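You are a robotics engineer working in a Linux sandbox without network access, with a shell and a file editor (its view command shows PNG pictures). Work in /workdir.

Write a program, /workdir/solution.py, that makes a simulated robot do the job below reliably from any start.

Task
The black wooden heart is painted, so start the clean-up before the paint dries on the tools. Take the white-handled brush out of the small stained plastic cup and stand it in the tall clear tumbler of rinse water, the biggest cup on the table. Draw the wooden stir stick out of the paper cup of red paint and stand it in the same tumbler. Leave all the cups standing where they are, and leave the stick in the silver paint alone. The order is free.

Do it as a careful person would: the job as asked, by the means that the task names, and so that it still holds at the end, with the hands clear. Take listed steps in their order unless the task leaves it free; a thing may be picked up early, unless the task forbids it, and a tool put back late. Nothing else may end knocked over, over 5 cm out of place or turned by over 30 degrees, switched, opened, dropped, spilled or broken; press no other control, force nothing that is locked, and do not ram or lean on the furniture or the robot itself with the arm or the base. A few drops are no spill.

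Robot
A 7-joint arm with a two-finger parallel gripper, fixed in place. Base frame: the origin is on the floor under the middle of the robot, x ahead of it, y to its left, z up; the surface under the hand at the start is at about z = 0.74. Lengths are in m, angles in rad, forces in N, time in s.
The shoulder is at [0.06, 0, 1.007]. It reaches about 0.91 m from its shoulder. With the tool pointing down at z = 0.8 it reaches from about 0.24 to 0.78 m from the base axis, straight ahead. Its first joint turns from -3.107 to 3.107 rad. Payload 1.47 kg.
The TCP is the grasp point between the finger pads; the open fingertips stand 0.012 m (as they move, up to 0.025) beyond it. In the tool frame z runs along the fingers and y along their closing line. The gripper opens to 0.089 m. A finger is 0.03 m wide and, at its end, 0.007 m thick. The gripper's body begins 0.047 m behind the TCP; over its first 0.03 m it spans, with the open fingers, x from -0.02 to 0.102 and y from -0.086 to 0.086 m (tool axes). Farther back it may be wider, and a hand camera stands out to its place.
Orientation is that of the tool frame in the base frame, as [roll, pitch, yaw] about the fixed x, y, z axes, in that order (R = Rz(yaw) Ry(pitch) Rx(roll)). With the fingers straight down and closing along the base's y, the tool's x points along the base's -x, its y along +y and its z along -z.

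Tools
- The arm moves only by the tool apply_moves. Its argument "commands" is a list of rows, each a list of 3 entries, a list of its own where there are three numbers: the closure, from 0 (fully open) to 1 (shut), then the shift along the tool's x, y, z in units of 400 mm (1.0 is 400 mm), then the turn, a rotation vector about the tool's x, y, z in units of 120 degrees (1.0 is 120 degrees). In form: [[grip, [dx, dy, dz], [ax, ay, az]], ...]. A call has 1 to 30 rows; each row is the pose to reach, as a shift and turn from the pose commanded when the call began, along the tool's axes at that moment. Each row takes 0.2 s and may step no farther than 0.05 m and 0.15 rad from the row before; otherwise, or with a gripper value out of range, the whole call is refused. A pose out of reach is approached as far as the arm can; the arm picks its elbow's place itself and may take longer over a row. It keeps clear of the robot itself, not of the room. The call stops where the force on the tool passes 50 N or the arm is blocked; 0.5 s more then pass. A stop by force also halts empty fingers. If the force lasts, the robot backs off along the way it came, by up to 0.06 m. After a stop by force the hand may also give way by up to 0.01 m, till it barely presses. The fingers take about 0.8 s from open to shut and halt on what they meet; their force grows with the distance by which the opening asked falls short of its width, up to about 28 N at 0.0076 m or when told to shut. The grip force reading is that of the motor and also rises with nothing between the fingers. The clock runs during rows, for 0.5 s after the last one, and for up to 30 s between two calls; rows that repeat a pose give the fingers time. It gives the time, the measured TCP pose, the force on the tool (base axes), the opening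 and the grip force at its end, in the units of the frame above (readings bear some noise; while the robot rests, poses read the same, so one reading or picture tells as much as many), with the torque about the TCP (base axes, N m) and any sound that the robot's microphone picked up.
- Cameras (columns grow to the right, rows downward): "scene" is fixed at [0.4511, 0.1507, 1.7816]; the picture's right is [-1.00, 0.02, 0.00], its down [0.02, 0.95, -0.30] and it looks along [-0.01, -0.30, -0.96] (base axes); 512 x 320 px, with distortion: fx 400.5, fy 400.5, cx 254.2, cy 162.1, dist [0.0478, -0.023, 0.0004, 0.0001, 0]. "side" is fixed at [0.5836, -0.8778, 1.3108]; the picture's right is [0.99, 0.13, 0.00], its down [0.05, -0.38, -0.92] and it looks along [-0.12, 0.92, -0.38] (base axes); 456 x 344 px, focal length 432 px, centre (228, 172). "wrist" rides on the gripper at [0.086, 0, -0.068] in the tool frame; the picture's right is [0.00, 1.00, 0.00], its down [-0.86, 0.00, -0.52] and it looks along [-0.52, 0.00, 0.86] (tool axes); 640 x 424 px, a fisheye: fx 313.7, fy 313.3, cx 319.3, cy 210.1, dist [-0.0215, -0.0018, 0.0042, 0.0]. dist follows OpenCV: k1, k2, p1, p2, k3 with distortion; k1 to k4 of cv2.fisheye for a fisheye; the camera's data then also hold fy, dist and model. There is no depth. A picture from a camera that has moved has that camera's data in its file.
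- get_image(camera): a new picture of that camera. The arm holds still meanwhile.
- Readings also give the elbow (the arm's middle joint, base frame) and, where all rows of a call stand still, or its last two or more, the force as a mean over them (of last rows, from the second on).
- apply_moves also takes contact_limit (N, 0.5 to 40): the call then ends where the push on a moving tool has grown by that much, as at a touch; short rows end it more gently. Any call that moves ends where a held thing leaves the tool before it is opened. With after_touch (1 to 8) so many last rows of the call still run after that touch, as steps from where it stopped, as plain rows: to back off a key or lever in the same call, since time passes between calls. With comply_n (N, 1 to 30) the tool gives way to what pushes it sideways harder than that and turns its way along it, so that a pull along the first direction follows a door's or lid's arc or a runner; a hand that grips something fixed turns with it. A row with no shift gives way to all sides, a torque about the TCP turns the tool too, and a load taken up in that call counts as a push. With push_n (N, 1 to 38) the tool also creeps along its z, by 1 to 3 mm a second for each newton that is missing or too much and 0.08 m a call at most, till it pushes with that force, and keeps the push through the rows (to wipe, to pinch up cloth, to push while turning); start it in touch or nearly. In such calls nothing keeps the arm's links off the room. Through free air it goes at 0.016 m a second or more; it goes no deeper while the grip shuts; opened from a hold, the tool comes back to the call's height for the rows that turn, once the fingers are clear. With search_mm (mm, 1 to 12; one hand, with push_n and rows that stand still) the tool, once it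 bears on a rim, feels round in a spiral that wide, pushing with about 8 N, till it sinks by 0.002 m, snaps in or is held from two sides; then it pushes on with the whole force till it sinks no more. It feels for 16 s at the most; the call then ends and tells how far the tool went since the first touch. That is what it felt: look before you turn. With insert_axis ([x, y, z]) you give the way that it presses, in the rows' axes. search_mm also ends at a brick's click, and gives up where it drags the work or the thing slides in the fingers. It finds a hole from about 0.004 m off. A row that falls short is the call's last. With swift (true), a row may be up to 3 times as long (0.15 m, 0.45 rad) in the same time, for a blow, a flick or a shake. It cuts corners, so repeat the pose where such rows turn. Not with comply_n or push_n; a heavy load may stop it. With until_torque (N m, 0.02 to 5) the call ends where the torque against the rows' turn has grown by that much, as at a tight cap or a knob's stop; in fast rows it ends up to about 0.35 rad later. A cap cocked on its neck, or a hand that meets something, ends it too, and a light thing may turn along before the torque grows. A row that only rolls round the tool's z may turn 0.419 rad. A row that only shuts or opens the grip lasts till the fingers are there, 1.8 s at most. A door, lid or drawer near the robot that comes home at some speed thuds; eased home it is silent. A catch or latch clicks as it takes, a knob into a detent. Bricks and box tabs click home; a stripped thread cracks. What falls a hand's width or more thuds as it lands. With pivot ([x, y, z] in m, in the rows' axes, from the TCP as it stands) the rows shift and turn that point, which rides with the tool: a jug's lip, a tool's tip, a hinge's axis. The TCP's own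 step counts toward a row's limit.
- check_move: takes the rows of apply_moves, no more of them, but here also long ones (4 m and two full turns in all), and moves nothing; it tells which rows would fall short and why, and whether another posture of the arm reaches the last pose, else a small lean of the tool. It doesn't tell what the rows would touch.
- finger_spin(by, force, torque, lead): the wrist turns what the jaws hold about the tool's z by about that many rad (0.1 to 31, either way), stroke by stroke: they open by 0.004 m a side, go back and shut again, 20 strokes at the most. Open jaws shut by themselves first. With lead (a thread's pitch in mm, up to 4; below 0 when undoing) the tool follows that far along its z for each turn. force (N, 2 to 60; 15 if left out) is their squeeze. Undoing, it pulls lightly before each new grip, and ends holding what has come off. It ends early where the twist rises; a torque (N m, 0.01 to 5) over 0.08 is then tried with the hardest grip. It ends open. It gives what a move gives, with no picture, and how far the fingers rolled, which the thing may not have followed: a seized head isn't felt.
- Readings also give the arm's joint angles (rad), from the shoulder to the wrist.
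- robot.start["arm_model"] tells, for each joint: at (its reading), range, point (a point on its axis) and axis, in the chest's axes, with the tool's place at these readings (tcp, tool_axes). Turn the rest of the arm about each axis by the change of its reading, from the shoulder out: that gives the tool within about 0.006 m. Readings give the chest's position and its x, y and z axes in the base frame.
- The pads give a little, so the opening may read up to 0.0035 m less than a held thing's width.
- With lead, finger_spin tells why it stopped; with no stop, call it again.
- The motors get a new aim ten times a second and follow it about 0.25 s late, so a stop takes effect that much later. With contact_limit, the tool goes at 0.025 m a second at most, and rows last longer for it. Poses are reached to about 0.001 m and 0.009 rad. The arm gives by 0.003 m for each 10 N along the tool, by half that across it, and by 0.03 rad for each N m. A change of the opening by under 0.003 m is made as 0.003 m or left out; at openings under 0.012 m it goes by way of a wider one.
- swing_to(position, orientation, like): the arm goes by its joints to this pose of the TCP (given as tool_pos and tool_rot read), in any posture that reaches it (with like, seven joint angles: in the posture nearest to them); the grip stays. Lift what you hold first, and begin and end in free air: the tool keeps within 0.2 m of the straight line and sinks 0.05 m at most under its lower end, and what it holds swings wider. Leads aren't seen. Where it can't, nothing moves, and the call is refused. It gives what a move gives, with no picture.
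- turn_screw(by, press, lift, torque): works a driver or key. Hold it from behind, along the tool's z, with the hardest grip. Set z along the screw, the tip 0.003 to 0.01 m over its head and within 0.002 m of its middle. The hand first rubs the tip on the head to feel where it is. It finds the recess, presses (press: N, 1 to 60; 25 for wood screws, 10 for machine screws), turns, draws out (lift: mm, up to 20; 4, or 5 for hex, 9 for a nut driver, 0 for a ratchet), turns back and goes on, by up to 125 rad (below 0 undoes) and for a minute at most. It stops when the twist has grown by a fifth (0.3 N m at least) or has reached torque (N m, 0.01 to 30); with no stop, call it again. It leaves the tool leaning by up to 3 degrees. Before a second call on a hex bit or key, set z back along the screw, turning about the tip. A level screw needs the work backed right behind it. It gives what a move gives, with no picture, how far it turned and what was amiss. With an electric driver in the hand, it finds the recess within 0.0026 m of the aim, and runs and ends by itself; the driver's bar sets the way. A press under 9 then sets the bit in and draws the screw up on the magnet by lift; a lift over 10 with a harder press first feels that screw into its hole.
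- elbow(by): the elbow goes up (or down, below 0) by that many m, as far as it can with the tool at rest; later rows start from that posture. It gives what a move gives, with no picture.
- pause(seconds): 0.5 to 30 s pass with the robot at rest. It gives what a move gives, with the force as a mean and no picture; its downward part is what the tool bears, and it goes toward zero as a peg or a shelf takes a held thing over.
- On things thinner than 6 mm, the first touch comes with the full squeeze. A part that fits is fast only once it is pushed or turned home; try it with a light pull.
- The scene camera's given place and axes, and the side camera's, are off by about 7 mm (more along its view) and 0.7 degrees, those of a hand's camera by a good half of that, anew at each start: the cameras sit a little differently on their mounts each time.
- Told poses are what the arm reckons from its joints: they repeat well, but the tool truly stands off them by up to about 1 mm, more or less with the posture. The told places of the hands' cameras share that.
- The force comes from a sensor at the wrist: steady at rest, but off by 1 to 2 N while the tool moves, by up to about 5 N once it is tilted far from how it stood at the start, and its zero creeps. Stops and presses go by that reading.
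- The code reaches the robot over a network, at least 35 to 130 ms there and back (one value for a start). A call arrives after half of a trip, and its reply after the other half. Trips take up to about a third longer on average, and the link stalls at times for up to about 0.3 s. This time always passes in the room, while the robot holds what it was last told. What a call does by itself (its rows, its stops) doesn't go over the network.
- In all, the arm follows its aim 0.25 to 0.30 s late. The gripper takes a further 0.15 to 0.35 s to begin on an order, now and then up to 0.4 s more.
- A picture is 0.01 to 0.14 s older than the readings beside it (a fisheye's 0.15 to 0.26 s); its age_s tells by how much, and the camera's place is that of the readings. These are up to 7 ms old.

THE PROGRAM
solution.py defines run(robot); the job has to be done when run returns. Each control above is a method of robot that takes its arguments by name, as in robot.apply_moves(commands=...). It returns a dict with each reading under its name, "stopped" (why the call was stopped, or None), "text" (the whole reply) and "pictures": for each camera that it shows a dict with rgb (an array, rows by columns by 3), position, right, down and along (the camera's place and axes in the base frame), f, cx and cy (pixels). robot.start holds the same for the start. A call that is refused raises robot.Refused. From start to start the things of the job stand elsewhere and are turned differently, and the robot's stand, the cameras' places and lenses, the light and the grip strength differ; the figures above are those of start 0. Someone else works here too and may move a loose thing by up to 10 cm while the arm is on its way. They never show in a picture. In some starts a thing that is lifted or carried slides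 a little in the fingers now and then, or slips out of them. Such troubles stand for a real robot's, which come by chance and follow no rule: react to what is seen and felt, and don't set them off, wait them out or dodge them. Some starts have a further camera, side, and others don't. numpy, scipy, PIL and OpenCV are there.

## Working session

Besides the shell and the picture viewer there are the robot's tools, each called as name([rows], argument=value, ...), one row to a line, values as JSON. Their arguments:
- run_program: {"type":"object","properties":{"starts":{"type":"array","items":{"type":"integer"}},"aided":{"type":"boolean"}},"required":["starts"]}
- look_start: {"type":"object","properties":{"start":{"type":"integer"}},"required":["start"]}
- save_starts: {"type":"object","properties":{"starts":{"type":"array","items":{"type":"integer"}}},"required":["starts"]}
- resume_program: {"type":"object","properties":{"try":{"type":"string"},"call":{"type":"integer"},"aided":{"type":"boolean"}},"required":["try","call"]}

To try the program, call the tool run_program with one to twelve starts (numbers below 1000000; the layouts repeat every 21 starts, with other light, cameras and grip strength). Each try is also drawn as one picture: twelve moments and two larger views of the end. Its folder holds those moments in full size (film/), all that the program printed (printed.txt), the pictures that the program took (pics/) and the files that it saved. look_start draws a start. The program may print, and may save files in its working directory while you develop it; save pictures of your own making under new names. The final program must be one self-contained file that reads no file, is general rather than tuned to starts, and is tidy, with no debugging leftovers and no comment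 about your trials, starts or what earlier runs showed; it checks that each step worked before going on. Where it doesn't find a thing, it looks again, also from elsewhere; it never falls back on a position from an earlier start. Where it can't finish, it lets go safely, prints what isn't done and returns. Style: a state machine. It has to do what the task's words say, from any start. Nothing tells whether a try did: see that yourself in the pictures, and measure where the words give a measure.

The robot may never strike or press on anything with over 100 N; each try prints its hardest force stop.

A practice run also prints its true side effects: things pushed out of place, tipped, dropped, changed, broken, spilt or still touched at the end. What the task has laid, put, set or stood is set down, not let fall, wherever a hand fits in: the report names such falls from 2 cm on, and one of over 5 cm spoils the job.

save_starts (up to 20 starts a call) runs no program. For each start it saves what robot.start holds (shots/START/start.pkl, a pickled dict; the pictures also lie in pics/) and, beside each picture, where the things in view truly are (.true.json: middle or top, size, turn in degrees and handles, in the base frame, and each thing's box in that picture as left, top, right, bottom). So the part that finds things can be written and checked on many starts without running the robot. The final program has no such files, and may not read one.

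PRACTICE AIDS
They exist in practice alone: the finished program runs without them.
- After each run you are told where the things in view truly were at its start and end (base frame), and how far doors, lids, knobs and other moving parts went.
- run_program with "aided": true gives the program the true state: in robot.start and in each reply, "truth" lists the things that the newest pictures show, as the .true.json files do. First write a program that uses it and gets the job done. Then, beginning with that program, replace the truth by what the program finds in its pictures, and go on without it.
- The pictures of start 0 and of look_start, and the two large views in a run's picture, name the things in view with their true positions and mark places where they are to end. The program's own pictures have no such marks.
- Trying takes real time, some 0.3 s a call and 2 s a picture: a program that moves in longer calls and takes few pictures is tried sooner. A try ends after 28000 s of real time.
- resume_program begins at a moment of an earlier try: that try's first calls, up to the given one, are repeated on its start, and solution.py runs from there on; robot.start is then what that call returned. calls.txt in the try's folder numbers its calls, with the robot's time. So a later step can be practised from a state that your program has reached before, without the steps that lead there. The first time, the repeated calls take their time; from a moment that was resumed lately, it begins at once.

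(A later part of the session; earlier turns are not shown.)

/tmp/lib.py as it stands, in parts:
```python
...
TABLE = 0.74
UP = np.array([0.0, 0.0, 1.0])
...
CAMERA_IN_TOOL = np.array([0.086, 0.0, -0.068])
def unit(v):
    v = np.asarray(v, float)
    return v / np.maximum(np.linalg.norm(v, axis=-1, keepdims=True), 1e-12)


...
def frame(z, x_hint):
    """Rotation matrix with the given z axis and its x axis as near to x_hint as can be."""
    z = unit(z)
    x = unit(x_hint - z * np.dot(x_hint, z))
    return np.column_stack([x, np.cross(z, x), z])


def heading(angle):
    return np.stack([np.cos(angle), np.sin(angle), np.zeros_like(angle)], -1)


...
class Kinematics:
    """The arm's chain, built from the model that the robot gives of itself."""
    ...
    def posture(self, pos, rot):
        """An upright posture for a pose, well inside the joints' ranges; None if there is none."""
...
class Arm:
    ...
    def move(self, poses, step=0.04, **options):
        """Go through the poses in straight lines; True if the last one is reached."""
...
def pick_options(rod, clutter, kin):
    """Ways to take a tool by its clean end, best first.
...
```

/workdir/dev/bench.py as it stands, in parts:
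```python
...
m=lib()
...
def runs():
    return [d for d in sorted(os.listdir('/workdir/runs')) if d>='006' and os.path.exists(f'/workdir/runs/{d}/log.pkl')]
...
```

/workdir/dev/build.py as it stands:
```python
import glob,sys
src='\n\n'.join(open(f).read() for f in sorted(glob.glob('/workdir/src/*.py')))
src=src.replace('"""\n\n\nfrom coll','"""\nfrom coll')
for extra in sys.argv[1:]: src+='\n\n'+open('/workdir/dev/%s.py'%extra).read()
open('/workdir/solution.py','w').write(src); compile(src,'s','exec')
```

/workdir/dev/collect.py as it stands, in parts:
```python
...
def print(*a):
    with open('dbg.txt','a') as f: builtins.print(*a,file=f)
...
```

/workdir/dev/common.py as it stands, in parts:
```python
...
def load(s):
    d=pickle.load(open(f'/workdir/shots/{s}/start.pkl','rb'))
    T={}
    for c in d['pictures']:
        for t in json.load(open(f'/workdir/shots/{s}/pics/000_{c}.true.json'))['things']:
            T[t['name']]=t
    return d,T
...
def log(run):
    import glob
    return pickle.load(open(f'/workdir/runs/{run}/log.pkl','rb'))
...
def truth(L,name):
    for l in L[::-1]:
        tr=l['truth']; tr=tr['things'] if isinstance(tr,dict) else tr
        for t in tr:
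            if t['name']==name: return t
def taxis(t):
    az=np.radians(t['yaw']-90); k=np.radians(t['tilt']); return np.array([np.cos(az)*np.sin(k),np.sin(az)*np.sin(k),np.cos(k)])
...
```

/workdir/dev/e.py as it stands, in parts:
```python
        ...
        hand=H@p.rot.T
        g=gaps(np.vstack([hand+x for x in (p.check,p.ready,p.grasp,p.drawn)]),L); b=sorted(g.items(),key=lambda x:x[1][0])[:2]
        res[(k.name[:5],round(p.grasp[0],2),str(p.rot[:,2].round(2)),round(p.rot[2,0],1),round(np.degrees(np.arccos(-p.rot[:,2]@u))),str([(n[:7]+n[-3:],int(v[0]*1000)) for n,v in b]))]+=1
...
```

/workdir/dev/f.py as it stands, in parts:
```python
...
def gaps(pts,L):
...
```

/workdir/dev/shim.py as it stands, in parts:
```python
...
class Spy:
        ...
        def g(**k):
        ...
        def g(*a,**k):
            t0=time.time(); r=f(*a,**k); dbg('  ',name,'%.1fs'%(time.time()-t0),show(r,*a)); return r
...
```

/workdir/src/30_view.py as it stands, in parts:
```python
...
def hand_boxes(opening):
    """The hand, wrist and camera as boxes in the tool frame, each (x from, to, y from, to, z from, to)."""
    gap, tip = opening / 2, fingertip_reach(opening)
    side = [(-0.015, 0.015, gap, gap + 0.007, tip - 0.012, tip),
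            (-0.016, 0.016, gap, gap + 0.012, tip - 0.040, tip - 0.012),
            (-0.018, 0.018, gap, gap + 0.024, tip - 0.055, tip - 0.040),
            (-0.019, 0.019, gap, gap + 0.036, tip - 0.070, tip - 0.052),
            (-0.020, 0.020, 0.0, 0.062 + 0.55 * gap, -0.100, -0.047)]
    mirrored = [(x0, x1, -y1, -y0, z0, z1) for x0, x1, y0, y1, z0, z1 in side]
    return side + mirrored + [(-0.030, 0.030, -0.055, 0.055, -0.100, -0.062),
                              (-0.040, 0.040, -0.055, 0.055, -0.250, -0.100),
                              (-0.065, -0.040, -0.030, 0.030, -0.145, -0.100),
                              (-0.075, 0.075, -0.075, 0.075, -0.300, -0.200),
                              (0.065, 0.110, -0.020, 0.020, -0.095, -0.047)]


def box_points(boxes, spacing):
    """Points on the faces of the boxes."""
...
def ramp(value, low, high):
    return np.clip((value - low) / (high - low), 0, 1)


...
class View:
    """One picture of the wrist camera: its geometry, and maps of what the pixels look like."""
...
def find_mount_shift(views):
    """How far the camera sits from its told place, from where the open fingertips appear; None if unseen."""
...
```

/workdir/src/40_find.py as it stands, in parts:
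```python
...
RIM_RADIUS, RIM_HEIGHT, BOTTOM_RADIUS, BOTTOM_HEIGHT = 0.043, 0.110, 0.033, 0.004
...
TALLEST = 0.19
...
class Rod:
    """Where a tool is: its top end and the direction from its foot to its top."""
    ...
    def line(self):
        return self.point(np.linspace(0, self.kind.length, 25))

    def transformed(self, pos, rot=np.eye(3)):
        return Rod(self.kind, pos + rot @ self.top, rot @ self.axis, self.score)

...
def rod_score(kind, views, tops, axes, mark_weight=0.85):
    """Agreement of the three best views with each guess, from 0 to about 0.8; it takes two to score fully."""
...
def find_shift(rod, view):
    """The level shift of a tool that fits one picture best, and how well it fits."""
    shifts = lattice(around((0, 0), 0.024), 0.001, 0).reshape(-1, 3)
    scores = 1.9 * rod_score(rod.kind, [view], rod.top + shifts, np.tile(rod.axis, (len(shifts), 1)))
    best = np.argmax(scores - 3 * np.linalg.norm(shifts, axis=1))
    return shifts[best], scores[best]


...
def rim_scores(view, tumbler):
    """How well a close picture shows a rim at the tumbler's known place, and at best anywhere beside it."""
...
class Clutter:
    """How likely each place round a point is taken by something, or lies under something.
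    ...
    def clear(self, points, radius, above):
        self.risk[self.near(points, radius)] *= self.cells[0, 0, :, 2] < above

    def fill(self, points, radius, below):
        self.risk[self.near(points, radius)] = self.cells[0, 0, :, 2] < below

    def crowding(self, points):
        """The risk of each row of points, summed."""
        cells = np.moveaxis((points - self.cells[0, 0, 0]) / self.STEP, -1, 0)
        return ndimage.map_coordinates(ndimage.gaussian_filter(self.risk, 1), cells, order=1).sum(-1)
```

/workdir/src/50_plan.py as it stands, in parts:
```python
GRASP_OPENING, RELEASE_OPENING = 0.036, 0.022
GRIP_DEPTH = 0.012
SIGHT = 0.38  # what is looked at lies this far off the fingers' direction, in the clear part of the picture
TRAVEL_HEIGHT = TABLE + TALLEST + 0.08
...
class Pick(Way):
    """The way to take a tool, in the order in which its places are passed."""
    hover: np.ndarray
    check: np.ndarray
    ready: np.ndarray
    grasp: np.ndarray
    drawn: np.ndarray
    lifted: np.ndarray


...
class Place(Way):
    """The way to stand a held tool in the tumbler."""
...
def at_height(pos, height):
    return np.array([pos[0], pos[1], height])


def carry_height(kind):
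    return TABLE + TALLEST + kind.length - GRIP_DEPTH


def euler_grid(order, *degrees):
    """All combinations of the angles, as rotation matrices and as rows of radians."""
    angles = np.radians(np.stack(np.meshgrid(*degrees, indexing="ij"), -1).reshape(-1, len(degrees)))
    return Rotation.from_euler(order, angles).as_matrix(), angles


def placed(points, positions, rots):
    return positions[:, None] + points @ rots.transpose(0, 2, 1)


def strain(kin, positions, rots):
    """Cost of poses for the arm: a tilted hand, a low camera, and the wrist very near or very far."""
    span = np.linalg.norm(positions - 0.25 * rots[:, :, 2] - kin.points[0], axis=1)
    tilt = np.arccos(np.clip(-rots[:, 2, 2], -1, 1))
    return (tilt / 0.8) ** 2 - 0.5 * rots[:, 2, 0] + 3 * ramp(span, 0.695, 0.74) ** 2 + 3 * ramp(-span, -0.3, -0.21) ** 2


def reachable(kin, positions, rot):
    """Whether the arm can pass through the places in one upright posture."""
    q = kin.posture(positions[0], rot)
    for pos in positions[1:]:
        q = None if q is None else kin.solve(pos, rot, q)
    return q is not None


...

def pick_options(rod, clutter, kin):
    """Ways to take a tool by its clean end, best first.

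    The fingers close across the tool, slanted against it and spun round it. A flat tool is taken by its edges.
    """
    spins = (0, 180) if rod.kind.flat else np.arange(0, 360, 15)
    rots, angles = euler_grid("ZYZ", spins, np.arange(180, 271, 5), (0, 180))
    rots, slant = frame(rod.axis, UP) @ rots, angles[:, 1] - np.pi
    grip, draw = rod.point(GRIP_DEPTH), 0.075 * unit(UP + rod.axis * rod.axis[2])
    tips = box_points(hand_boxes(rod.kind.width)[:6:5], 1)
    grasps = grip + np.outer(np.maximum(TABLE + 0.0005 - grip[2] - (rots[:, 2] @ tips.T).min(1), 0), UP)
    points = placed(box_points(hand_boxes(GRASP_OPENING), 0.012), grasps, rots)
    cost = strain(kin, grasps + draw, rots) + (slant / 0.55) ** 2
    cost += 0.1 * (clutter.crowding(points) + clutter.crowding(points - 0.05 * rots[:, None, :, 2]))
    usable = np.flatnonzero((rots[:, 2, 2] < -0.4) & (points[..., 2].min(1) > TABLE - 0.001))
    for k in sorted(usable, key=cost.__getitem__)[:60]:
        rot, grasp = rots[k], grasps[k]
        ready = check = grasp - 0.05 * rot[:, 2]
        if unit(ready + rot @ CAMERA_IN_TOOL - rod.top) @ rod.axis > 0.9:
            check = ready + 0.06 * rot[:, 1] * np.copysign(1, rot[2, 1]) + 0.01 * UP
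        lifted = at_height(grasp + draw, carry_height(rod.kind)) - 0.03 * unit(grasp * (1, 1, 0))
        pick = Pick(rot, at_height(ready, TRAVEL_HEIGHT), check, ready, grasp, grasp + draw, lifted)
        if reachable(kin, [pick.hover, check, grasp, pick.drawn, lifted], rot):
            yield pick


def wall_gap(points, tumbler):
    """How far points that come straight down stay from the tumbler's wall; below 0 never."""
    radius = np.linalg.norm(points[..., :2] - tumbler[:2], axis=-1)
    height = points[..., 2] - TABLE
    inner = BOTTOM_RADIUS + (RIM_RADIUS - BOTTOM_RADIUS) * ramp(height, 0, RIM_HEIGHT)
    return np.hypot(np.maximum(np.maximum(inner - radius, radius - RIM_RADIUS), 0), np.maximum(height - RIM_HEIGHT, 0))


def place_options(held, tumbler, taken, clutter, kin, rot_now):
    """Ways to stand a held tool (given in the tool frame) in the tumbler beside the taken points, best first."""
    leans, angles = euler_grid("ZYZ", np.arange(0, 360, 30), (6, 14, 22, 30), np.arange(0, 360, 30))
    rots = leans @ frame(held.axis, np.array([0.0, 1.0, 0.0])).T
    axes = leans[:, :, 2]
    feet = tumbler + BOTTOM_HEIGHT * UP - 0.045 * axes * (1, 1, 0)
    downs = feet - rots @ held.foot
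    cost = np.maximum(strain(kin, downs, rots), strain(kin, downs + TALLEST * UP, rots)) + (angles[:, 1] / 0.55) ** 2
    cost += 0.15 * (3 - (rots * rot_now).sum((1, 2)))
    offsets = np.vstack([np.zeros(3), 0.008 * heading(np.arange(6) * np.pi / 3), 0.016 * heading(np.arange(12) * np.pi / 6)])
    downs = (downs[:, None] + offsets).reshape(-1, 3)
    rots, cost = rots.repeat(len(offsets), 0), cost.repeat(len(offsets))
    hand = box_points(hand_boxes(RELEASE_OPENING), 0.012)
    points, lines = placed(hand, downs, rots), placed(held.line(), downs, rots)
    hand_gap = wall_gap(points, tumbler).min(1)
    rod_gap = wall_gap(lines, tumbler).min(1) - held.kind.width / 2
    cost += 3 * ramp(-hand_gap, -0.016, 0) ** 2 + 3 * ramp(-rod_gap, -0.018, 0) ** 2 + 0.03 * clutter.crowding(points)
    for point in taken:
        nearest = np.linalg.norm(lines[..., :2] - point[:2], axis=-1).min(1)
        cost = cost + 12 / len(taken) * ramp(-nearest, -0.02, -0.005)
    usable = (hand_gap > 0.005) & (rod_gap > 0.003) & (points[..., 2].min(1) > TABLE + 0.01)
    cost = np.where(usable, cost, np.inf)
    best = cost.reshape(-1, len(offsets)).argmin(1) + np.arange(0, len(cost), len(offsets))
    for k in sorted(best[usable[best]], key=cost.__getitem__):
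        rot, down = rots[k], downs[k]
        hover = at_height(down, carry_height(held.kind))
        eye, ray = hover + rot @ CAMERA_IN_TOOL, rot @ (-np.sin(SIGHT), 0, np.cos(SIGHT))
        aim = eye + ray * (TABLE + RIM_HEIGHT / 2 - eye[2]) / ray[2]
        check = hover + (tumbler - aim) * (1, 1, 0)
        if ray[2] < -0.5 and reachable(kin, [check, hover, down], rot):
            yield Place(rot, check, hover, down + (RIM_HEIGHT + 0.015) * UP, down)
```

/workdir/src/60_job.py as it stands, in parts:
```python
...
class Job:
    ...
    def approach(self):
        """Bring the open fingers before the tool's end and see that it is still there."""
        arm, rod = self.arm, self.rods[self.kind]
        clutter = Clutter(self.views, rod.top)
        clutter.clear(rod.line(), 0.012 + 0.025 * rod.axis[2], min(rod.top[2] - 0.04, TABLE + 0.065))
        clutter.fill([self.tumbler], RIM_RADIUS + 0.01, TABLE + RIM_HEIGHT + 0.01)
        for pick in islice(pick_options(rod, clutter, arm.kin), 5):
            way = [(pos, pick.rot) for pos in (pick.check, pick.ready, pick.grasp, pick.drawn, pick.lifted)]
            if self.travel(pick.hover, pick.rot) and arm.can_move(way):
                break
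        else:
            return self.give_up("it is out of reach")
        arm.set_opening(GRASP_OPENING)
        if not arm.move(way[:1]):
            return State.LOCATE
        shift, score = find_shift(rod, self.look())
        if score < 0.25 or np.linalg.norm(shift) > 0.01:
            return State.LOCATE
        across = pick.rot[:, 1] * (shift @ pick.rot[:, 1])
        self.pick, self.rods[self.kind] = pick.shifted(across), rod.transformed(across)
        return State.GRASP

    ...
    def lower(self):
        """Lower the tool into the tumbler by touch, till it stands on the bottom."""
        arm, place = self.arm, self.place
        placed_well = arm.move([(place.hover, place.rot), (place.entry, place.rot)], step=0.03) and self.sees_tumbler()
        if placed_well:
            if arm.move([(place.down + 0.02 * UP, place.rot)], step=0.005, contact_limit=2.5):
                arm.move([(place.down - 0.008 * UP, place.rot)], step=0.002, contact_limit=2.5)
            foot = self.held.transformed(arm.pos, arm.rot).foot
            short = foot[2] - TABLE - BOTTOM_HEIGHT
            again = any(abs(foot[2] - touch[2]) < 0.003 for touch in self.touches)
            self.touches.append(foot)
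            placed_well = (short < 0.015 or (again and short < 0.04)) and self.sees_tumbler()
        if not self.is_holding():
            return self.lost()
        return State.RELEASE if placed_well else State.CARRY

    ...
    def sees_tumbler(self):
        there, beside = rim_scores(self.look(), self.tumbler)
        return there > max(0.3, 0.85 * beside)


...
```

View /workdir/v/a.png

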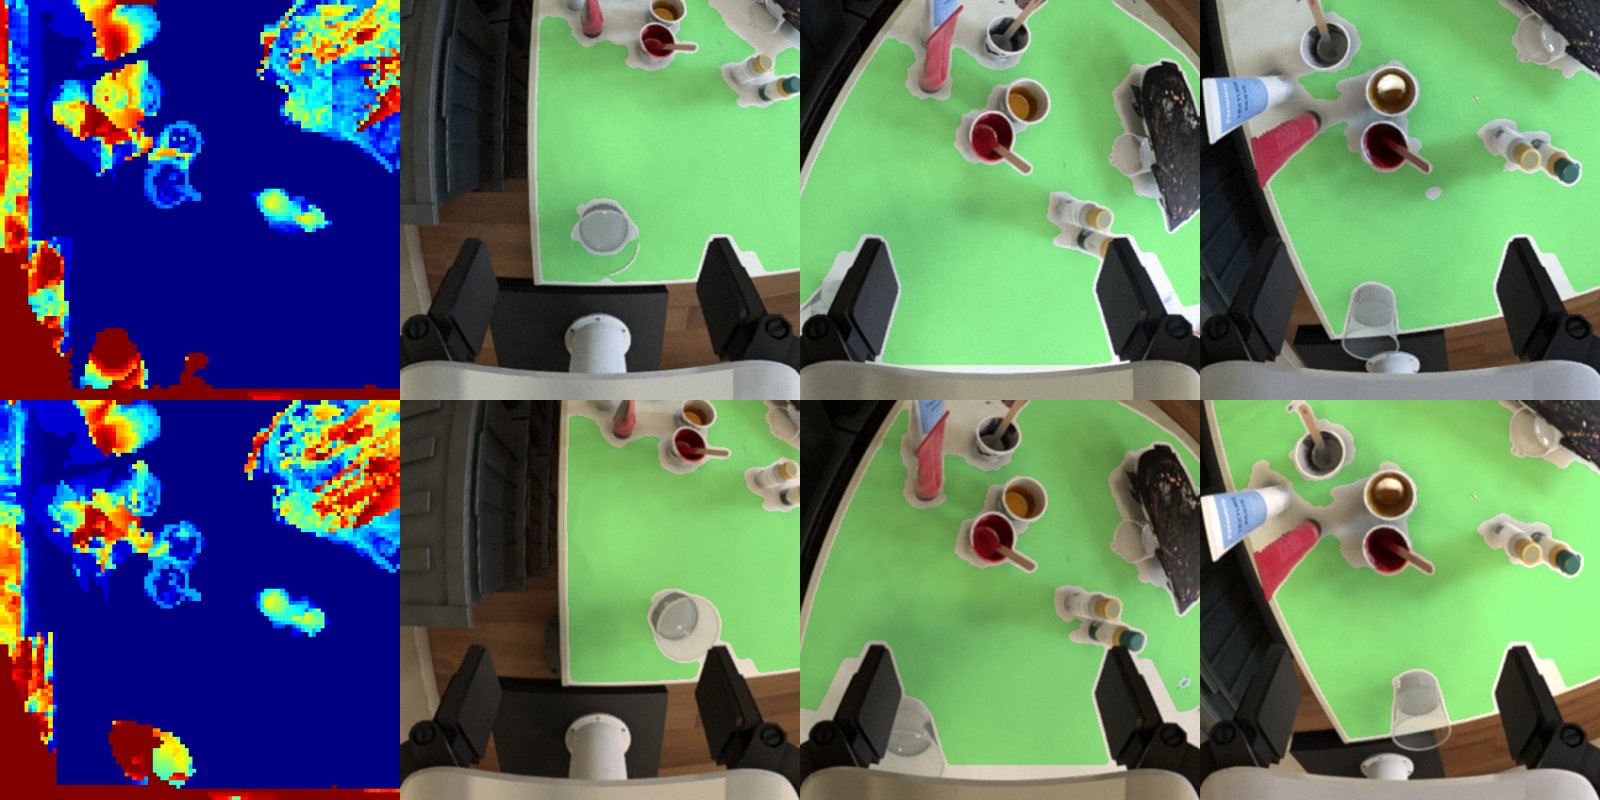

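```bash
cd /workdir && python3 - <<'E'
p='src/50_plan.py'; s=open(p).read()
a=s.index('def place_options')
s=s[:a]+'''def place_options(held, tumbler, taken, clutter, kin, rot_now):
    """Ways to stand a held tool (given in the tool frame) in the tumbler beside the taken points, best first.

    The tool goes down to the bottom; only where the hand doesn't fit in does it stop a little short.
    """
    leans, angles = euler_grid("ZYZ", np.arange(0, 360, 30), (6, 14, 22, 30), np.arange(0, 360, 30))
    rots = leans @ frame(held.axis, np.array([0.0, 1.0, 0.0])).T
    bottoms = tumbler + BOTTOM_HEIGHT * UP - 0.045 * leans[:, :, 2] * (1, 1, 0) - rots @ held.foot
    effort = np.maximum(strain(kin, bottoms, rots), strain(kin, bottoms + TALLEST * UP, rots))
    effort += (angles[:, 1] / 0.55) ** 2 + 0.15 * (3 - (rots * rot_now).sum((1, 2)))
    offsets = np.vstack([radius * heading(np.arange(n) * 2 * np.pi / n) for radius, n in ((0, 1), (0.008, 6), (0.016, 12))])
    bottoms = (bottoms[:, None] + offsets).reshape(-1, 3)
    rots, effort = rots.repeat(len(offsets), 0), effort.repeat(len(offsets))
    hand = box_points(hand_boxes(RELEASE_OPENING), 0.012)
    for short in (0, 0.008, 0.016, 0.03):
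        downs = bottoms + short * UP
        points, lines = placed(hand, downs, rots), placed(held.line(), downs, rots)
        hand_gap = wall_gap(points, tumbler).min(1)
        rod_gap = wall_gap(lines, tumbler).min(1) - held.kind.width / 2
        cost = effort + 3 * ramp(-hand_gap, -0.016, 0) ** 2 + 3 * ramp(-rod_gap, -0.018, 0) ** 2
        cost += 0.03 * clutter.crowding(points)
        for point in taken:
            nearest = np.linalg.norm(lines[..., :2] - point[:2], axis=-1).min(1)
            cost += 12 / len(taken) * ramp(-nearest, -0.02, -0.005)
        cost[(hand_gap < 0.006) | (rod_gap < 0.003) | (points[..., 2].min(1) < TABLE + 0.01)] = np.inf
        best = cost.reshape(-1, len(offsets)).argmin(1) + np.arange(0, len(cost), len(offsets))
        for k in sorted(best[np.isfinite(cost[best])], key=cost.__getitem__)[:80]:
            rot, down = rots[k], downs[k]
            hover = at_height(down, carry_height(held.kind))
            eye, ray = hover + rot @ CAMERA_IN_TOOL, rot @ (-np.sin(SIGHT), 0, np.cos(SIGHT))
            aim = eye + ray * (TABLE + RIM_HEIGHT / 2 - eye[2]) / ray[2]
            check = hover + (tumbler - aim) * (1, 1, 0)
            if ray[2] < -0.5 and reachable(kin, [check, hover, down], rot):
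                entry = down + (RIM_HEIGHT + 0.015 - short) * UP
                yield Place(rot, check, hover, entry, down if short else down - 0.008 * UP)
'''
s=s.replace('''        if unit(ready + rot @ CAMERA_IN_TOOL - rod.top) @ rod.axis > 0.9:
            check = ready + 0.06 * rot''','''        if unit(ready + rot @ CAMERA_IN_TOOL - rod.top) @ rod.axis > 0.85:
            check = ready + 0.08 * rot''')
open(p,'w').write(s)
p='src/40_find.py'; s=open(p).read()
s=s.replace('''    scores = 1.9 * rod_score(rod.kind, [view], rod.top + shifts, np.tile(rod.axis, (len(shifts), 1)))
''','''    axes = np.tile(rod.axis, (len(shifts), 1))
    scores = 1.9 * rod_score(rod.kind, [view], rod.top + shifts, axes, mark_weight=0.3)
''')
open(p,'w').write(s)
p='src/60_job.py'; s=open(p).read()
s=s.replace('''            if arm.move([(place.down + 0.02 * UP, place.rot)], step=0.005, contact_limit=2.5):
                arm.move([(place.down - 0.008 * UP, place.rot)], step=0.002, contact_limit=2.5)
''','''            if arm.move([(place.down + 0.028 * UP, place.rot)], step=0.005, contact_limit=2.5):
                arm.move([(place.down, place.rot)], step=0.002, contact_limit=2.5)
''').replace('''            short = foot[2] - TABLE - BOTTOM_HEIGHT
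''','''            short = arm.pos[2] - place.down[2]
''').replace("(short < 0.015 or (again and short < 0.04))","(short < 0.02 or (again and short < 0.045))").replace("if score < 0.25 or np.linalg","if score < 0.3 or np.linalg")
open(p,'w').write(s)
E
cd dev; python3 e.py; cat > t4.py <<'E'
from bench import *
S={k:[] for k in (0,0.012,0.02,0.035,0.06,0.1)}; F={k:[] for k in (0,0.015,0.03,0.05,0.09)}
rng=np.random.default_rng(0)
for d in runs():
    for l in log(d):
        if l['tag']=='lower':
            v=m.View(l,*l['tool'],l['grip'],l['shift'])
            for k in S:
                for a in range(6 if k else 1): S[k].append(m.rim_scores(v,l['tumbler']+k*m.heading(rng.uniform(0,6.3))))
        if l['tag']=='approach':
            v=m.View(l,*l['tool'],l['grip'],l['shift']); kd=m.BRUSH if l['kind']=='brush' else m.STICK
            for k in F:
                for a in range(6 if k else 1):
                    sh,sc=m.find_shift(m.Rod(kd,*l['rod']).transformed(k*m.heading(rng.uniform(0,6.3))),v); F[k].append((sc,np.linalg.norm(sh),kd.flat))
for k,v in S.items():
    v=np.array(v); print(k,len(v),'there',np.percentile(v[:,0],[0,10,50,90,100]).round(2),'ratio',np.percentile(v[:,0]/v[:,1],[0,10,50,90,100]).round(2))
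for k,v in F.items():
  for f in (0,1):
    w=np.array(v); w=w[w[:,2]==f]; print(k,f,len(w),'score',np.percentile(w[:,0],[0,10,50,90,100]).round(2),'shift',np.percentile(w[:,1],[0,10,50,90,100]).round(3),'accepted',np.sum((w[:,0]>0.3)&(w[:,1]<0.01)))
E
python3 t4.py
```

```text
9 brush 0.82 [ 0.32 -0.4  -0.86] 0.2 20 [('textureube', 32), ('alcoholtle', 35)]
10 brush 0.82 [ 0.36 -0.28 -0.89] 0.1 25 [('textureube', 27), ('alcoholtle', 28)]
1 brush 0.87 [ 0.49 -0.44 -0.75] 0.4 30 [('textureube', 12), ('alcoholtle', 32)]
6 brush 0.87 [ 0.55 -0.29 -0.78] 0.4 35 [('textureube', 3), ('alcoholtle', 30)]
1 stir  0.57 [ 0.12  0.34 -0.93] 0.4 15 [('red paicup', 12), ('gold pacup', 24)]
18 stir  0.57 [ 0.15  0.41 -0.9 ] 0.4 10 [('red paicup', 12), ('gold pacup', 25)]
7 stir  0.62 [ 0.15  0.41 -0.9 ] 0.4 10 [('red paicup', 12), ('gold pacup', 25)]
0 34 there [0.51 0.59 0.68 0.77 0.79] ratio [0.88 1.08 1.52 1.98 2.47]
0.012 204 there [0.06 0.21 0.36 0.61 0.7 ] ratio [0.11 0.29 0.56 0.99 1.49]
0.02 204 there [-0.04  0.03  0.19  0.32  0.49] ratio [-0.06  0.05  0.27  0.49  0.64]
0.035 204 there [-0.13 -0.03  0.07  0.21  0.33] ratio [-0.18 -0.04  0.1   0.32  0.59]
0.06 204 there [-0.23 -0.08  0.03  0.17  0.44] ratio [-0.36 -0.13  0.05  0.26  0.77]
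0.1 204 there [-0.13 -0.    0.06  0.21  0.46] ratio [-0.27 -0.    0.09  0.34  0.82]
0 0 30 score [0.39 0.4  0.47 0.54 0.83] shift [0.    0.001 0.002 0.004 0.011] accepted 29
0 1 19 score [0.53 0.7  0.79 0.8  0.82] shift [0.001 0.001 0.002 0.002 0.003] accepted 19
0.015 0 180 score [0.37 0.39 0.48 0.53 0.83] shift [0.004 0.012 0.015 0.018 0.024] accepted 5
0.015 1 114 score [0.54 0.69 0.79 0.81 0.82] shift [0.012 0.013 0.015 0.017 0.018] accepted 0
0.03 0 180 score [0.15 0.3  0.37 0.5  0.83] shift [0.005 0.017 0.025 0.03  0.033] accepted 8
0.03 1 114 score [0.23 0.4  0.65 0.8  0.81] shift [0.023 0.024 0.027 0.03  0.032] accepted 0
0.05 0 180 score [0.   0.06 0.2  0.32 0.39] shift [0.    0.003 0.018 0.028 0.033] accepted 3
0.05 1 114 score [0.   0.   0.03 0.29 0.41] shift [0.    0.    0.002 0.029 0.034] accepted 0
0.09 0 180 score [-0.    0.    0.06  0.19  0.3 ] shift [0.    0.    0.006 0.024 0.031] accepted 0
0.09 1 114 score [0.   0.   0.   0.22 0.33] shift [0.    0.    0.    0.018 0.031] accepted 0
```

```bash
cd /workdir && sed -i 's/there > max(0.3, 0.85 \* beside)/there > max(0.4, 0.75 * beside)/' src/60_job.py && cd dev && cat > t3.py <<'E'
from f import *
import itertools,sys
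H=m.box_points(m.hand_boxes(0.036),0.006)
for run,n in [(a,int(b)) for a,b in zip(sys.argv[1::2],sys.argv[2::2])]:
    L=log(run); s=int(run.split('t')[-1]); kin=m.Kinematics(load(s%21)[0])
    V=[m.View(l,*l['tool'],l['grip']) for l in L]
    sh=m.find_mount_shift(V[:4]); V=[m.View(l,*l['tool'],l['grip'],sh) for l in L[:n]]
    k=m.BRUSH; t=truth(L[:4],'art brush'); u=taxis(t); rod=m.Rod(k,t['centre']+u*k.length/2,u); print(run,t['centre'])
    if t['centre'][0]<0.85: continue
    R=m.Clutter(V,rod.top); R.clear(rod.line(), 0.012 + 0.025 * rod.axis[2], min(rod.top[2] - 0.04, 0.74 + 0.065))
    old=m.reachable
    def r(kin,P,rot):
        hand=H@rot.T; g=gaps(np.vstack([hand+x for x in P[1:4]]),L); b=sorted(g.items(),key=lambda x:x[1][0])[:2]
        pts=P[2]+m.box_points(m.hand_boxes(0.036),0.012)@rot.T
        print(np.degrees(np.arccos(-rot[:,2]@rod.axis)).round(),rot[:,2].round(2),rot[:,0].round(2),[kin.posture(p,rot) is not None for p in P],old(kin,P,rot),R.crowding(pts).round(1),m.strain(kin,P[3][None],rot[None]).round(2),[(n[:7]+n[-3:],int(v[0]*1000),(H[v[1]%len(H)]*1000).astype(int).tolist()) for n,v in b]); return old(kin,P,rot)
    m.reachable=r
    list(itertools.islice(m.pick_options(rod,R,kin),6)); m.reachable=old
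E
python3 t3.py 006_start2 10 006_start9 10 006_start11 10 006_start14 10 006_start16 10 006_start20 10 | sed 's/True/T/g; s/False/F/g; s/  */ /g'
```

```text
006_start2 [0.872, -0.067, 0.814]
35.0 [ 0.49 -0.17 -0.85] [0.72 0.63 0.29] [T, F, T, T, F] F 0.7 [0.52] [('textureube', 19, [-40, -49, -100]), ('alcoholtle', 25, [15, 24, 24])]
30.0 [ 0.48 -0.33 -0.81] [0.84 0.43 0.32] [T, T, T, T, F] F 1.4 [0.83] [('textureube', 11, [-65, -24, -100]), ('alcoholtle', 32, [15, 24, 24])]
35.0 [ 0.55 -0.29 -0.78] [0.8 0.46 0.39] [T, T, T, T, T] T 1.6 [0.51] [('textureube', 3, [-65, -24, -100]), ('alcoholtle', 30, [15, 24, 24])]
40.0 [ 0.55 -0.11 -0.82] [0.67 0.64 0.37] [T, T, T, T, T] T 1.1 [0.38] [('textureube', 10, [-40, -49, -100]), ('alcoholtle', 24, [15, 24, 24])]
35.0 [ 0.49 -0.17 -0.85] [-0.72 -0.63 -0.29] [T, T, T, T, F] T 1.3 [0.81] [('textureube', 19, [40, 49, -100]), ('alcoholtle', 25, [-15, -24, 24])]
30.0 [ 0.49 -0.44 -0.75] [0.87 0.23 0.43] [T, T, T, T, F] T 2.9 [0.84] [('textureube', 12, [-65, 8, -100]), ('alcoholtle', 32, [15, -18, 24])]
35.0 [ 0.57 -0.42 -0.71] [0.82 0.27 0.5 ] [T, T, T, T, T] T 3.5 [0.71] [('textureube', 4, [-65, 8, -105]), ('alcoholtle', 31, [15, -18, 24])]
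40.0 [ 0.55 -0.11 -0.82] [-0.67 -0.64 -0.37] [T, T, T, T, T] T 1.3 [0.75] [('textureube', 10, [40, 49, -100]), ('alcoholtle', 24, [-15, -24, 24])]
006_start9 [0.822, -0.017, 0.814]
006_start11 [0.822, -0.017, 0.814]
006_start14 [0.872, -0.067, 0.814]
35.0 [ 0.49 -0.17 -0.85] [0.72 0.63 0.29] [T, F, T, T, F] F 1.0 [0.52] [('textureube', 19, [-40, -49, -100]), ('alcoholtle', 25, [15, 24, 24])]
30.0 [ 0.48 -0.33 -0.81] [0.84 0.43 0.32] [T, T, T, T, F] F 1.4 [0.82] [('textureube', 11, [-65, -24, -100]), ('alcoholtle', 32, [15, 24, 24])]
35.0 [ 0.55 -0.29 -0.78] [0.8 0.46 0.39] [T, T, T, T, T] T 1.7 [0.51] [('textureube', 3, [-65, -24, -100]), ('alcoholtle', 30, [15, 24, 24])]
30.0 [ 0.49 -0.44 -0.75] [0.87 0.23 0.43] [T, T, T, T, F] T 2.7 [0.84] [('textureube', 12, [-65, 8, -100]), ('alcoholtle', 32, [15, -18, 24])]
40.0 [ 0.55 -0.11 -0.82] [0.67 0.64 0.37] [T, T, T, T, T] T 1.5 [0.38] [('textureube', 10, [-40, -49, -100]), ('alcoholtle', 24, [15, 24, 24])]
35.0 [ 0.49 -0.17 -0.85] [-0.72 -0.63 -0.29] [T, T, T, T, F] T 1.2 [0.81] [('textureube', 19, [40, 49, -100]), ('alcoholtle', 25, [-15, -24, 24])]
35.0 [ 0.57 -0.42 -0.71] [0.82 0.27 0.5 ] [T, T, T, T, T] T 3.4 [0.71] [('textureube', 4, [-65, 8, -105]), ('alcoholtle', 31, [15, -18, 24])]
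40.0 [ 0.55 -0.11 -0.82] [-0.67 -0.64 -0.37] [T, T, T, T, T] T 1.4 [0.75] [('textureube', 10, [40, 49, -100]), ('alcoholtle', 24, [-15, -24, 24])]
006_start16 [0.822, -0.117, 0.814]
006_start20 [0.822, -0.017, 0.814]
```

```bash
cd /workdir && python3 - <<'E'
p='src/50_plan.py'; s=open(p).read()
a=s.index('def pick_options'); b=s.index('def wall_gap')
s=s[:a]+'''def pick_options(rod, clutter, kin):
    """Ways to take a tool by its clean end, best first.

    The fingers close across the tool, slanted against it and spun round it. A flat tool is taken by its edges.
    The camera should see the tool from the side on the way in.
    """
    spins = (0, 180) if rod.kind.flat else np.arange(0, 360, 15)
    rots, angles = euler_grid("ZYZ", spins, np.arange(180, 271, 5), (0, 180))
    rots, slant = frame(rod.axis, UP) @ rots, angles[:, 1] - np.pi
    grip, draw = rod.point(GRIP_DEPTH), 0.075 * unit(UP + rod.axis * rod.axis[2])
    tips = box_points(hand_boxes(rod.kind.width)[:6:5], 1)
    grasps = grip + np.outer(np.maximum(TABLE + 0.0005 - grip[2] - (rots[:, 2] @ tips.T).min(1), 0), UP)
    readies = grasps - 0.05 * rots[:, :, 2]
    hand = box_points(hand_boxes(GRASP_OPENING), 0.012)
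    points = placed(hand, grasps, rots)
    end_on = ramp(unit(readies + rots @ CAMERA_IN_TOOL - rod.top) @ rod.axis, 0.8, 0.9)
    cost = strain(kin, grasps + draw, rots) + (slant / 0.55) ** 2 + 3 * end_on
    cost += 0.1 * (clutter.crowding(points) + clutter.crowding(placed(hand, readies, rots)))
    usable = np.flatnonzero((rots[:, 2, 2] < -0.4) & (points[..., 2].min(1) > TABLE - 0.001))
    for k in sorted(usable, key=cost.__getitem__)[:60]:
        rot, ready, grasp = rots[k], readies[k], grasps[k]
        lifted = at_height(grasp + draw, carry_height(rod.kind)) - 0.05 * unit(grasp * (1, 1, 0))
        pick = Pick(rot, at_height(ready, TRAVEL_HEIGHT), ready, grasp, grasp + draw, lifted)
        if reachable(kin, [pick.hover, ready, grasp, pick.drawn, lifted], rot):
            yield pick


'''+s[b:]
s=s.replace('''    hover: np.ndarray
    check: np.ndarray
    ready''','''    hover: np.ndarray
    ready''')
open(p,'w').write(s)
p='src/60_job.py'; s=open(p).read()
s=s.replace("(pick.check, pick.ready, pick.grasp","(pick.ready, pick.grasp")
open(p,'w').write(s)
p='src/30_view.py'; s=open(p).read()
s=s.replace("(0.065, 0.110, -0.020, 0.020, -0.095, -0.047)","(0.060, 0.110, -0.025, 0.025, -0.100, -0.047)")
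open(p,'w').write(s)
E
cd dev; sed -i 's/p.check,//' e.py; python3 e.py; python3 t3.py 006_start2 10 006_start14 10 | sed 's/True/T/g; s/False/F/g; s/  */ /g'; sed -i "s/if t\['centre'\]\[0\]<0.85: continue/pass/" t3.py;  python3 t3.py 010_start41 9 010_start17 14| sed 's/True/T/g; s/False/F/g; s/  */ /g'
```

```text
3 brush 0.82 [ 0.29 -0.33 -0.9 ] -0.1 20 [('textureube', 24), ('alcoholtle', 29)]
6 brush 0.82 [ 0.35 -0.13 -0.93] -0.1 30 [('alcoholtle', 23), ('textureube', 30)]
10 brush 0.82 [ 0.36 -0.28 -0.89] -0.1 25 [('textureube', 24), ('alcoholtle', 28)]
7 brush 0.87 [ 0.49 -0.17 -0.85] -0.3 35 [('textureube', 19), ('alcoholtle', 25)]
1 stir  0.57 [ 0.12  0.34 -0.93] 0.4 15 [('red paicup', 12), ('gold pacup', 24)]
18 stir  0.57 [ 0.15  0.41 -0.9 ] 0.4 10 [('red paicup', 12), ('gold pacup', 25)]
7 stir  0.62 [ 0.15  0.41 -0.9 ] 0.4 10 [('red paicup', 12), ('gold pacup', 25)]
006_start2 [0.872, -0.067, 0.814]
35.0 [ 0.49 -0.17 -0.85] [-0.72 -0.63 -0.29] [T, T, T, T, T] T 1.9 [0.81] [('textureube', 19, [40, 49, -100]), ('alcoholtle', 25, [-15, -24, 24])]
40.0 [ 0.55 -0.11 -0.82] [-0.67 -0.64 -0.37] [T, T, T, T, T] T 2.0 [0.75] [('textureube', 10, [40, 49, -100]), ('alcoholtle', 24, [-15, -24, 24])]
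30.0 [ 0.43 -0.22 -0.87] [-0.76 -0.61 -0.22] [F, T, T, F, F] F 1.8 [1.76] [('textureube', 24, [71, 25, -88]), ('alcoholtle', 26, [-15, -24, 24])]
45.0 [ 0.5 0.07 -0.86] [-0.51 -0.78 -0.36] [T, T, T, T, T] T 1.1 [0.78] [('textureube', 10, [20, 71, -94]), ('alcoholtle', 20, [-15, -24, 24])]
40.0 [ 0.45 0. -0.89] [-0.56 -0.78 -0.29] [T, T, T, F, T] T 0.8 [1.26] [('textureube', 18, [20, 71, -88]), ('alcoholtle', 21, [-15, -24, 24])]
45.0 [ 0.61 -0.06 -0.79] [-0.62 -0.65 -0.44] [T, T, T, T, T] T 2.8 [0.9] [('textureube', 2, [40, 49, -105]), ('alcoholtle', 23, [-15, -24, 24])]
10.0 [ 0.08 -0.36 -0.93] [-0.51 -0.82 0.28] [F, F, F, F, F] F 2.9 [3.09] [('alcoholtle', 3, [-19, -53, -27]), ('textureube', 42, [20, 71, -47])]
50.0 [ 0.54 0.14 -0.83] [-0.47 -0.77 -0.44] [T, T, T, T, T] T 1.7 [0.77] [('textureube', 4, [20, 71, -47]), ('alcoholtle', 20, [-15, -24, 24])]
006_start14 [0.872, -0.067, 0.814]
35.0 [ 0.49 -0.17 -0.85] [-0.72 -0.63 -0.29] [T, T, T, T, T] T 1.7 [0.81] [('textureube', 19, [40, 49, -100]), ('alcoholtle', 25, [-15, -24, 24])]
40.0 [ 0.55 -0.11 -0.82] [-0.67 -0.64 -0.37] [T, T, T, T, T] T 1.9 [0.75] [('textureube', 10, [40, 49, -100]), ('alcoholtle', 24, [-15, -24, 24])]
30.0 [ 0.43 -0.22 -0.87] [-0.76 -0.61 -0.22] [F, T, T, F, F] F 1.7 [1.76] [('textureube', 24, [71, 25, -88]), ('alcoholtle', 26, [-15, -24, 24])]
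40.0 [ 0.45 0. -0.89] [-0.56 -0.78 -0.29] [T, T, T, F, T] T 1.1 [1.25] [('textureube', 18, [20, 71, -88]), ('alcoholtle', 21, [-15, -24, 24])]
45.0 [ 0.5 0.07 -0.86] [-0.51 -0.78 -0.36] [T, T, T, T, T] T 1.5 [0.78] [('textureube', 10, [20, 71, -94]), ('alcoholtle', 20, [-15, -24, 24])]
30.0 [ 0.48 -0.33 -0.81] [-0.84 -0.43 -0.32] [F, F, F, F, F] F 6.7 [1.14] [('textureube', 0, [82, 25, -47]), ('red paiube', 31, [110, 19, -58])]
45.0 [ 0.61 -0.06 -0.79] [-0.62 -0.65 -0.44] [T, T, T, T, T] T 2.6 [0.9] [('textureube', 2, [40, 49, -105]), ('alcoholtle', 23, [-15, -24, 24])]
35.0 [ 0.55 -0.29 -0.78] [-0.8 -0.46 -0.39] [F, F, F, F, F] F 5.9 [0.9] [('textureube', 0, [71, 25, -52]), ('red paiube', 21, [110, 19, -70])]
50.0 [ 0.54 0.14 -0.83] [-0.47 -0.77 -0.44] [T, T, T, T, T] T 2.1 [0.77] [('textureube', 4, [20, 71, -47]), ('alcoholtle', 20, [-15, -24, 24])]
010_start41 [0.822, -0.017, 0.814]
30.0 [ 0.35 -0.13 -0.93] [-0.63 -0.77 -0.13] [T, T, T, T, T] T 4.8 [0.32] [('alcoholtle', 23, [-15, -24, 24]), ('textureube', 30, [40, 55, -100])]
25.0 [ 0.36 -0.28 -0.89] [-0.8 -0.59 -0.14] [T, T, T, T, T] T 7.0 [0.45] [('textureube', 24, [76, 25, -82]), ('alcoholtle', 28, [-15, -24, 24])]
25.0 [ 0.3 -0.2 -0.93] [-0.65 -0.76 -0.05] [F, T, T, T, T] F 5.1 [0.84] [('alcoholtle', 22, [-19, -53, -27]), ('textureube', 36, [40, 55, -100])]
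35.0 [ 0.4 -0.07 -0.91] [-0.59 -0.78 -0.21] [T, T, T, T, T] T 4.8 [0.38] [('alcoholtle', 22, [-15, -24, 24]), ('textureube', 25, [40, 55, -100])]
20.0 [ 0.29 -0.33 -0.9 ] [-0.82 -0.56 -0.06] [F, T, T, F, T] F 6.8 [1.19] [('textureube', 24, [82, 25, -76]), ('alcoholtle', 29, [-15, -24, 24])]
30.0 [ 0.43 -0.22 -0.87] [-0.76 -0.61 -0.22] [T, T, T, T, T] T 8.2 [0.51] [('textureube', 24, [71, 25, -88]), ('alcoholtle', 26, [-15, -24, 24])]
35.0 [ 0.29 0.02 -0.96] [-0.43 -0.89 -0.14] [F, T, T, T, T] F 7.2 [0.75] [('alcoholtle', 16, [-19, -53, -27]), ('textureube', 25, [20, 71, -76])]
40.0 [ 0.45 0. -0.89] [-0.56 -0.78 -0.29] [T, T, T, T, T] T 5.1 [0.49] [('textureube', 18, [20, 71, -88]), ('alcoholtle', 21, [-15, -24, 24])]
40.0 [ 0.32 0.09 -0.94] [-0.4 -0.89 -0.22] [T, T, T, T, T] T 7.9 [0.42] [('alcoholtle', 18, [-19, -53, -27]), ('textureube', 23, [20, 71, -76])]
010_start17 [0.822, -0.117, 0.814]
25.0 [ 0.36 -0.28 -0.89] [-0.8 -0.59 -0.14] [T, T, T, T, T] T 13.6 [0.42] [('textureube', 24, [76, 25, -82]), ('alcoholtle', 28, [-15, -24, 24])]
20.0 [ 0.29 -0.33 -0.9 ] [-0.82 -0.56 -0.06] [T, T, T, T, T] T 13.9 [0.66] [('textureube', 24, [82, 25, -76]), ('alcoholtle', 29, [-15, -24, 24])]
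30.0 [ 0.35 -0.13 -0.93] [-0.63 -0.77 -0.13] [T, T, T, T, T] T 18.3 [0.3] [('alcoholtle', 23, [-15, -24, 24]), ('textureube', 30, [40, 55, -100])]
30.0 [ 0.43 -0.22 -0.87] [-0.76 -0.61 -0.22] [T, T, T, T, T] T 14.7 [0.51] [('textureube', 24, [71, 25, -88]), ('alcoholtle', 26, [-15, -24, 24])]
25.0 [ 0.3 -0.2 -0.93] [-0.65 -0.76 -0.05] [T, T, T, T, T] T 20.0 [0.58] [('alcoholtle', 22, [-19, -53, -27]), ('textureube', 36, [40, 55, -100])]
20.0 [ 0.32 -0.4 -0.86] [-0.91 -0.37 -0.17] [F, F, F, F, F] F 20.9 [0.58] [('textureube', 0, [93, 25, -76]), ('alcoholtle', 35, [-15, -24, 24])]
35.0 [ 0.4 -0.07 -0.91] [-0.59 -0.78 -0.21] [T, T, T, T, T] T 17.5 [0.38] [('alcoholtle', 22, [-15, -24, 24]), ('textureube', 25, [40, 55, -100])]
```

```bash
cd /workdir/dev && cat > e.py <<'E'
from f import *
import sys, itertools
from collections import Counter
H=m.box_points(m.hand_boxes(0.036),0.006); kin=m.Kinematics(load(0)[0])
def one(run):
    L=log(run); out=[]; V=[]; prev=None
    for i,l in enumerate(L):
        if l['tag'] in('survey','first') and prev!=l['tag']: V=[]
        prev=l['tag']
        if l['tag'] in('survey','first','locate','confirm'): V.append(m.View(l,*l['tool'],l['grip'],L[-1]['shift'] if L[-1]['shift'] is not None else np.zeros(3)))
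        if l['tag']=='approach' and L[i-1]['tag']=='locate':
            k=m.BRUSH if l['kind']=='brush' else m.STICK; rod=m.Rod(k,*l['rod'])
            R=m.Clutter(V,rod.top); R.clear(rod.line(), 0.012 + 0.025 * rod.axis[2], min(rod.top[2] - 0.04, 0.74 + 0.065)); R.fill([l['tumbler']],0.053,0.86)
            P=list(itertools.islice(m.pick_options(rod,R,kin),2)); G=[]
            for p in P:
                hand=H@p.rot.T
                g=gaps(np.vstack([hand+x for x in (p.ready,p.grasp,p.drawn,(p.drawn+p.lifted)/2)]),L[:i+1]); G.append(sorted(g.items(),key=lambda x:x[1][0])[0])
            p=P[0]
            out.append((k.name[:5],int(G[0][1][0]*1000),G[0][0][:7],round(p.grasp[0],2),str(p.rot[:,2].round(1)),str(p.rot[:,0].round(1)),round(np.degrees(np.arccos(-p.rot[:,2]@rod.axis))),'2nd',int(G[1][1][0]*1000),run))
    return out
if __name__=='__main__':
    from multiprocessing import Pool
    R=[d for d in sorted(os.listdir('/workdir/runs')) if d>=(sys.argv[1] if sys.argv[1:] else '007') and os.path.exists(f'/workdir/runs/{d}/log.pkl')]
    with Pool(2) as p: O=sum(p.map(one,R,1),[])
    for k in ('brush','stir '):
        A=sorted(o for o in O if o[0]==k)
        for o in A[:8]: print(*o)
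        print(k,'gaps',[o[1] for o in A],'second',[o[8] for o in A],'slants',Counter(o[6] for o in A))
E
OMP_NUM_THREADS=1 python3 e.py
```

```text
multiprocessing.pool.RemoteTraceback: 
"""
Traceback (most recent call last):
  File "/workdir/dev/e.py", line 17, in one
    g=gaps(np.vstack([hand+x for x in (p.ready,p.grasp,p.drawn,(p.drawn+p.lifted)/2)]),L[:i+1]); G.append(sorted(g.items(),key=lambda x:x[1][0])[0])
  File "/workdir/dev/f.py", line 6, in gaps
    t=truth(L,n); c=np.array(t['centre']); top=t['foot_top_z'][1]+(0.012 if 'pearl' in n else 0)
                             ~^^^^^^^^^^
TypeError: 'NoneType' object is not subscriptable
"""

The above exception was the direct cause of the following exception:

Traceback (most recent call last):
  File "/workdir/dev/e.py", line 24, in <module>
    with Pool(2) as p: O=sum(p.map(one,R,1),[])
                             ~~~~~^^^^^^^^^
TypeError: 'NoneType' object is not subscriptable
```

```bash
cd /workdir/dev && sed -i "s/        t=truth(L,n); c=np.array(t\['centre'\]); top/        t=truth(L,n)\n        if t is None: continue\n        c=np.array(t['centre']); top/" f.py && OMP_NUM_THREADS=1 python3 e.py; cd ..; python3 dev/build.py shim
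```

```text
brush 9 texture 0.87 [ 0.5  0.1 -0.9] [-0.5 -0.8 -0.4] 45 2nd 17 008_start2
brush 21 texture 0.82 [ 0.3 -0.2 -0.9] [-0.9 -0.4 -0.2] 20 2nd 32 008_start4
brush 23 alcohol 0.82 [ 0.4 -0.1 -0.9] [-0.6 -0.8 -0.1] 30 2nd 26 009_start28
brush 24 alcohol 0.82 [ 0.4 -0.1 -0.9] [-0.6 -0.8 -0.1] 30 2nd 23 010_start41
brush 24 alcohol 0.82 [ 0.4 -0.1 -0.9] [-0.6 -0.8 -0.2] 30 2nd 22 010_start41
brush 24 alcohol 0.82 [ 0.4 -0.1 -0.9] [-0.6 -0.8 -0.2] 30 2nd 24 010_start41
brush 24 alcohol 0.82 [ 0.4 -0.1 -0.9] [-0.6 -0.8 -0.2] 30 2nd 27 010_start41
brush 24 alcohol 0.82 [ 0.4 -0.1 -0.9] [-0.6 -0.8 -0.2] 30 2nd 27 010_start41
brush gaps [9, 21, 23, 24, 24, 24, 24, 24, 24, 24, 25, 25, 26, 26, 26, 27, 27, 27, 27, 28, 28, 29] second [17, 32, 26, 23, 22, 24, 27, 27, 28, 29, 28, 25, 26, 26, 26, 22, 23, 23, 27, 30, 27, 24] slants Counter({30: 9, 20: 6, 25: 6, 45: 1})
stir  9 red pai 0.57 [ 0.2  0.4 -0.9] [0.4 0.8 0.4] 10 2nd 9 010_start4
stir  9 red pai 0.57 [ 0.2  0.4 -0.9] [0.4 0.8 0.4] 10 2nd 9 010_start41
stir  9 red pai 0.57 [ 0.2  0.4 -0.9] [0.4 0.8 0.4] 10 2nd 9 010_start43
stir  9 red pai 0.57 [ 0.2  0.4 -0.9] [0.4 0.8 0.5] 10 2nd 9 010_start17
stir  10 red pai 0.56 [ 0.2  0.4 -0.9] [0.4 0.8 0.4] 10 2nd 10 010_start40
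stir  10 red pai 0.56 [ 0.2  0.4 -0.9] [0.4 0.8 0.5] 10 2nd 10 008_start17
stir  10 red pai 0.62 [ 0.2  0.4 -0.9] [0.4 0.8 0.4] 10 2nd 10 008_start2
stir  11 red pai 0.57 [ 0.2  0.4 -0.9] [0.4 0.8 0.5] 10 2nd 11 007_start4
stir  gaps [9, 9, 9, 9, 10, 10, 10, 11, 11, 12, 12] second [9, 9, 9, 9, 10, 10, 10, 11, 11, 12, 12] slants Counter({10: 11})
```

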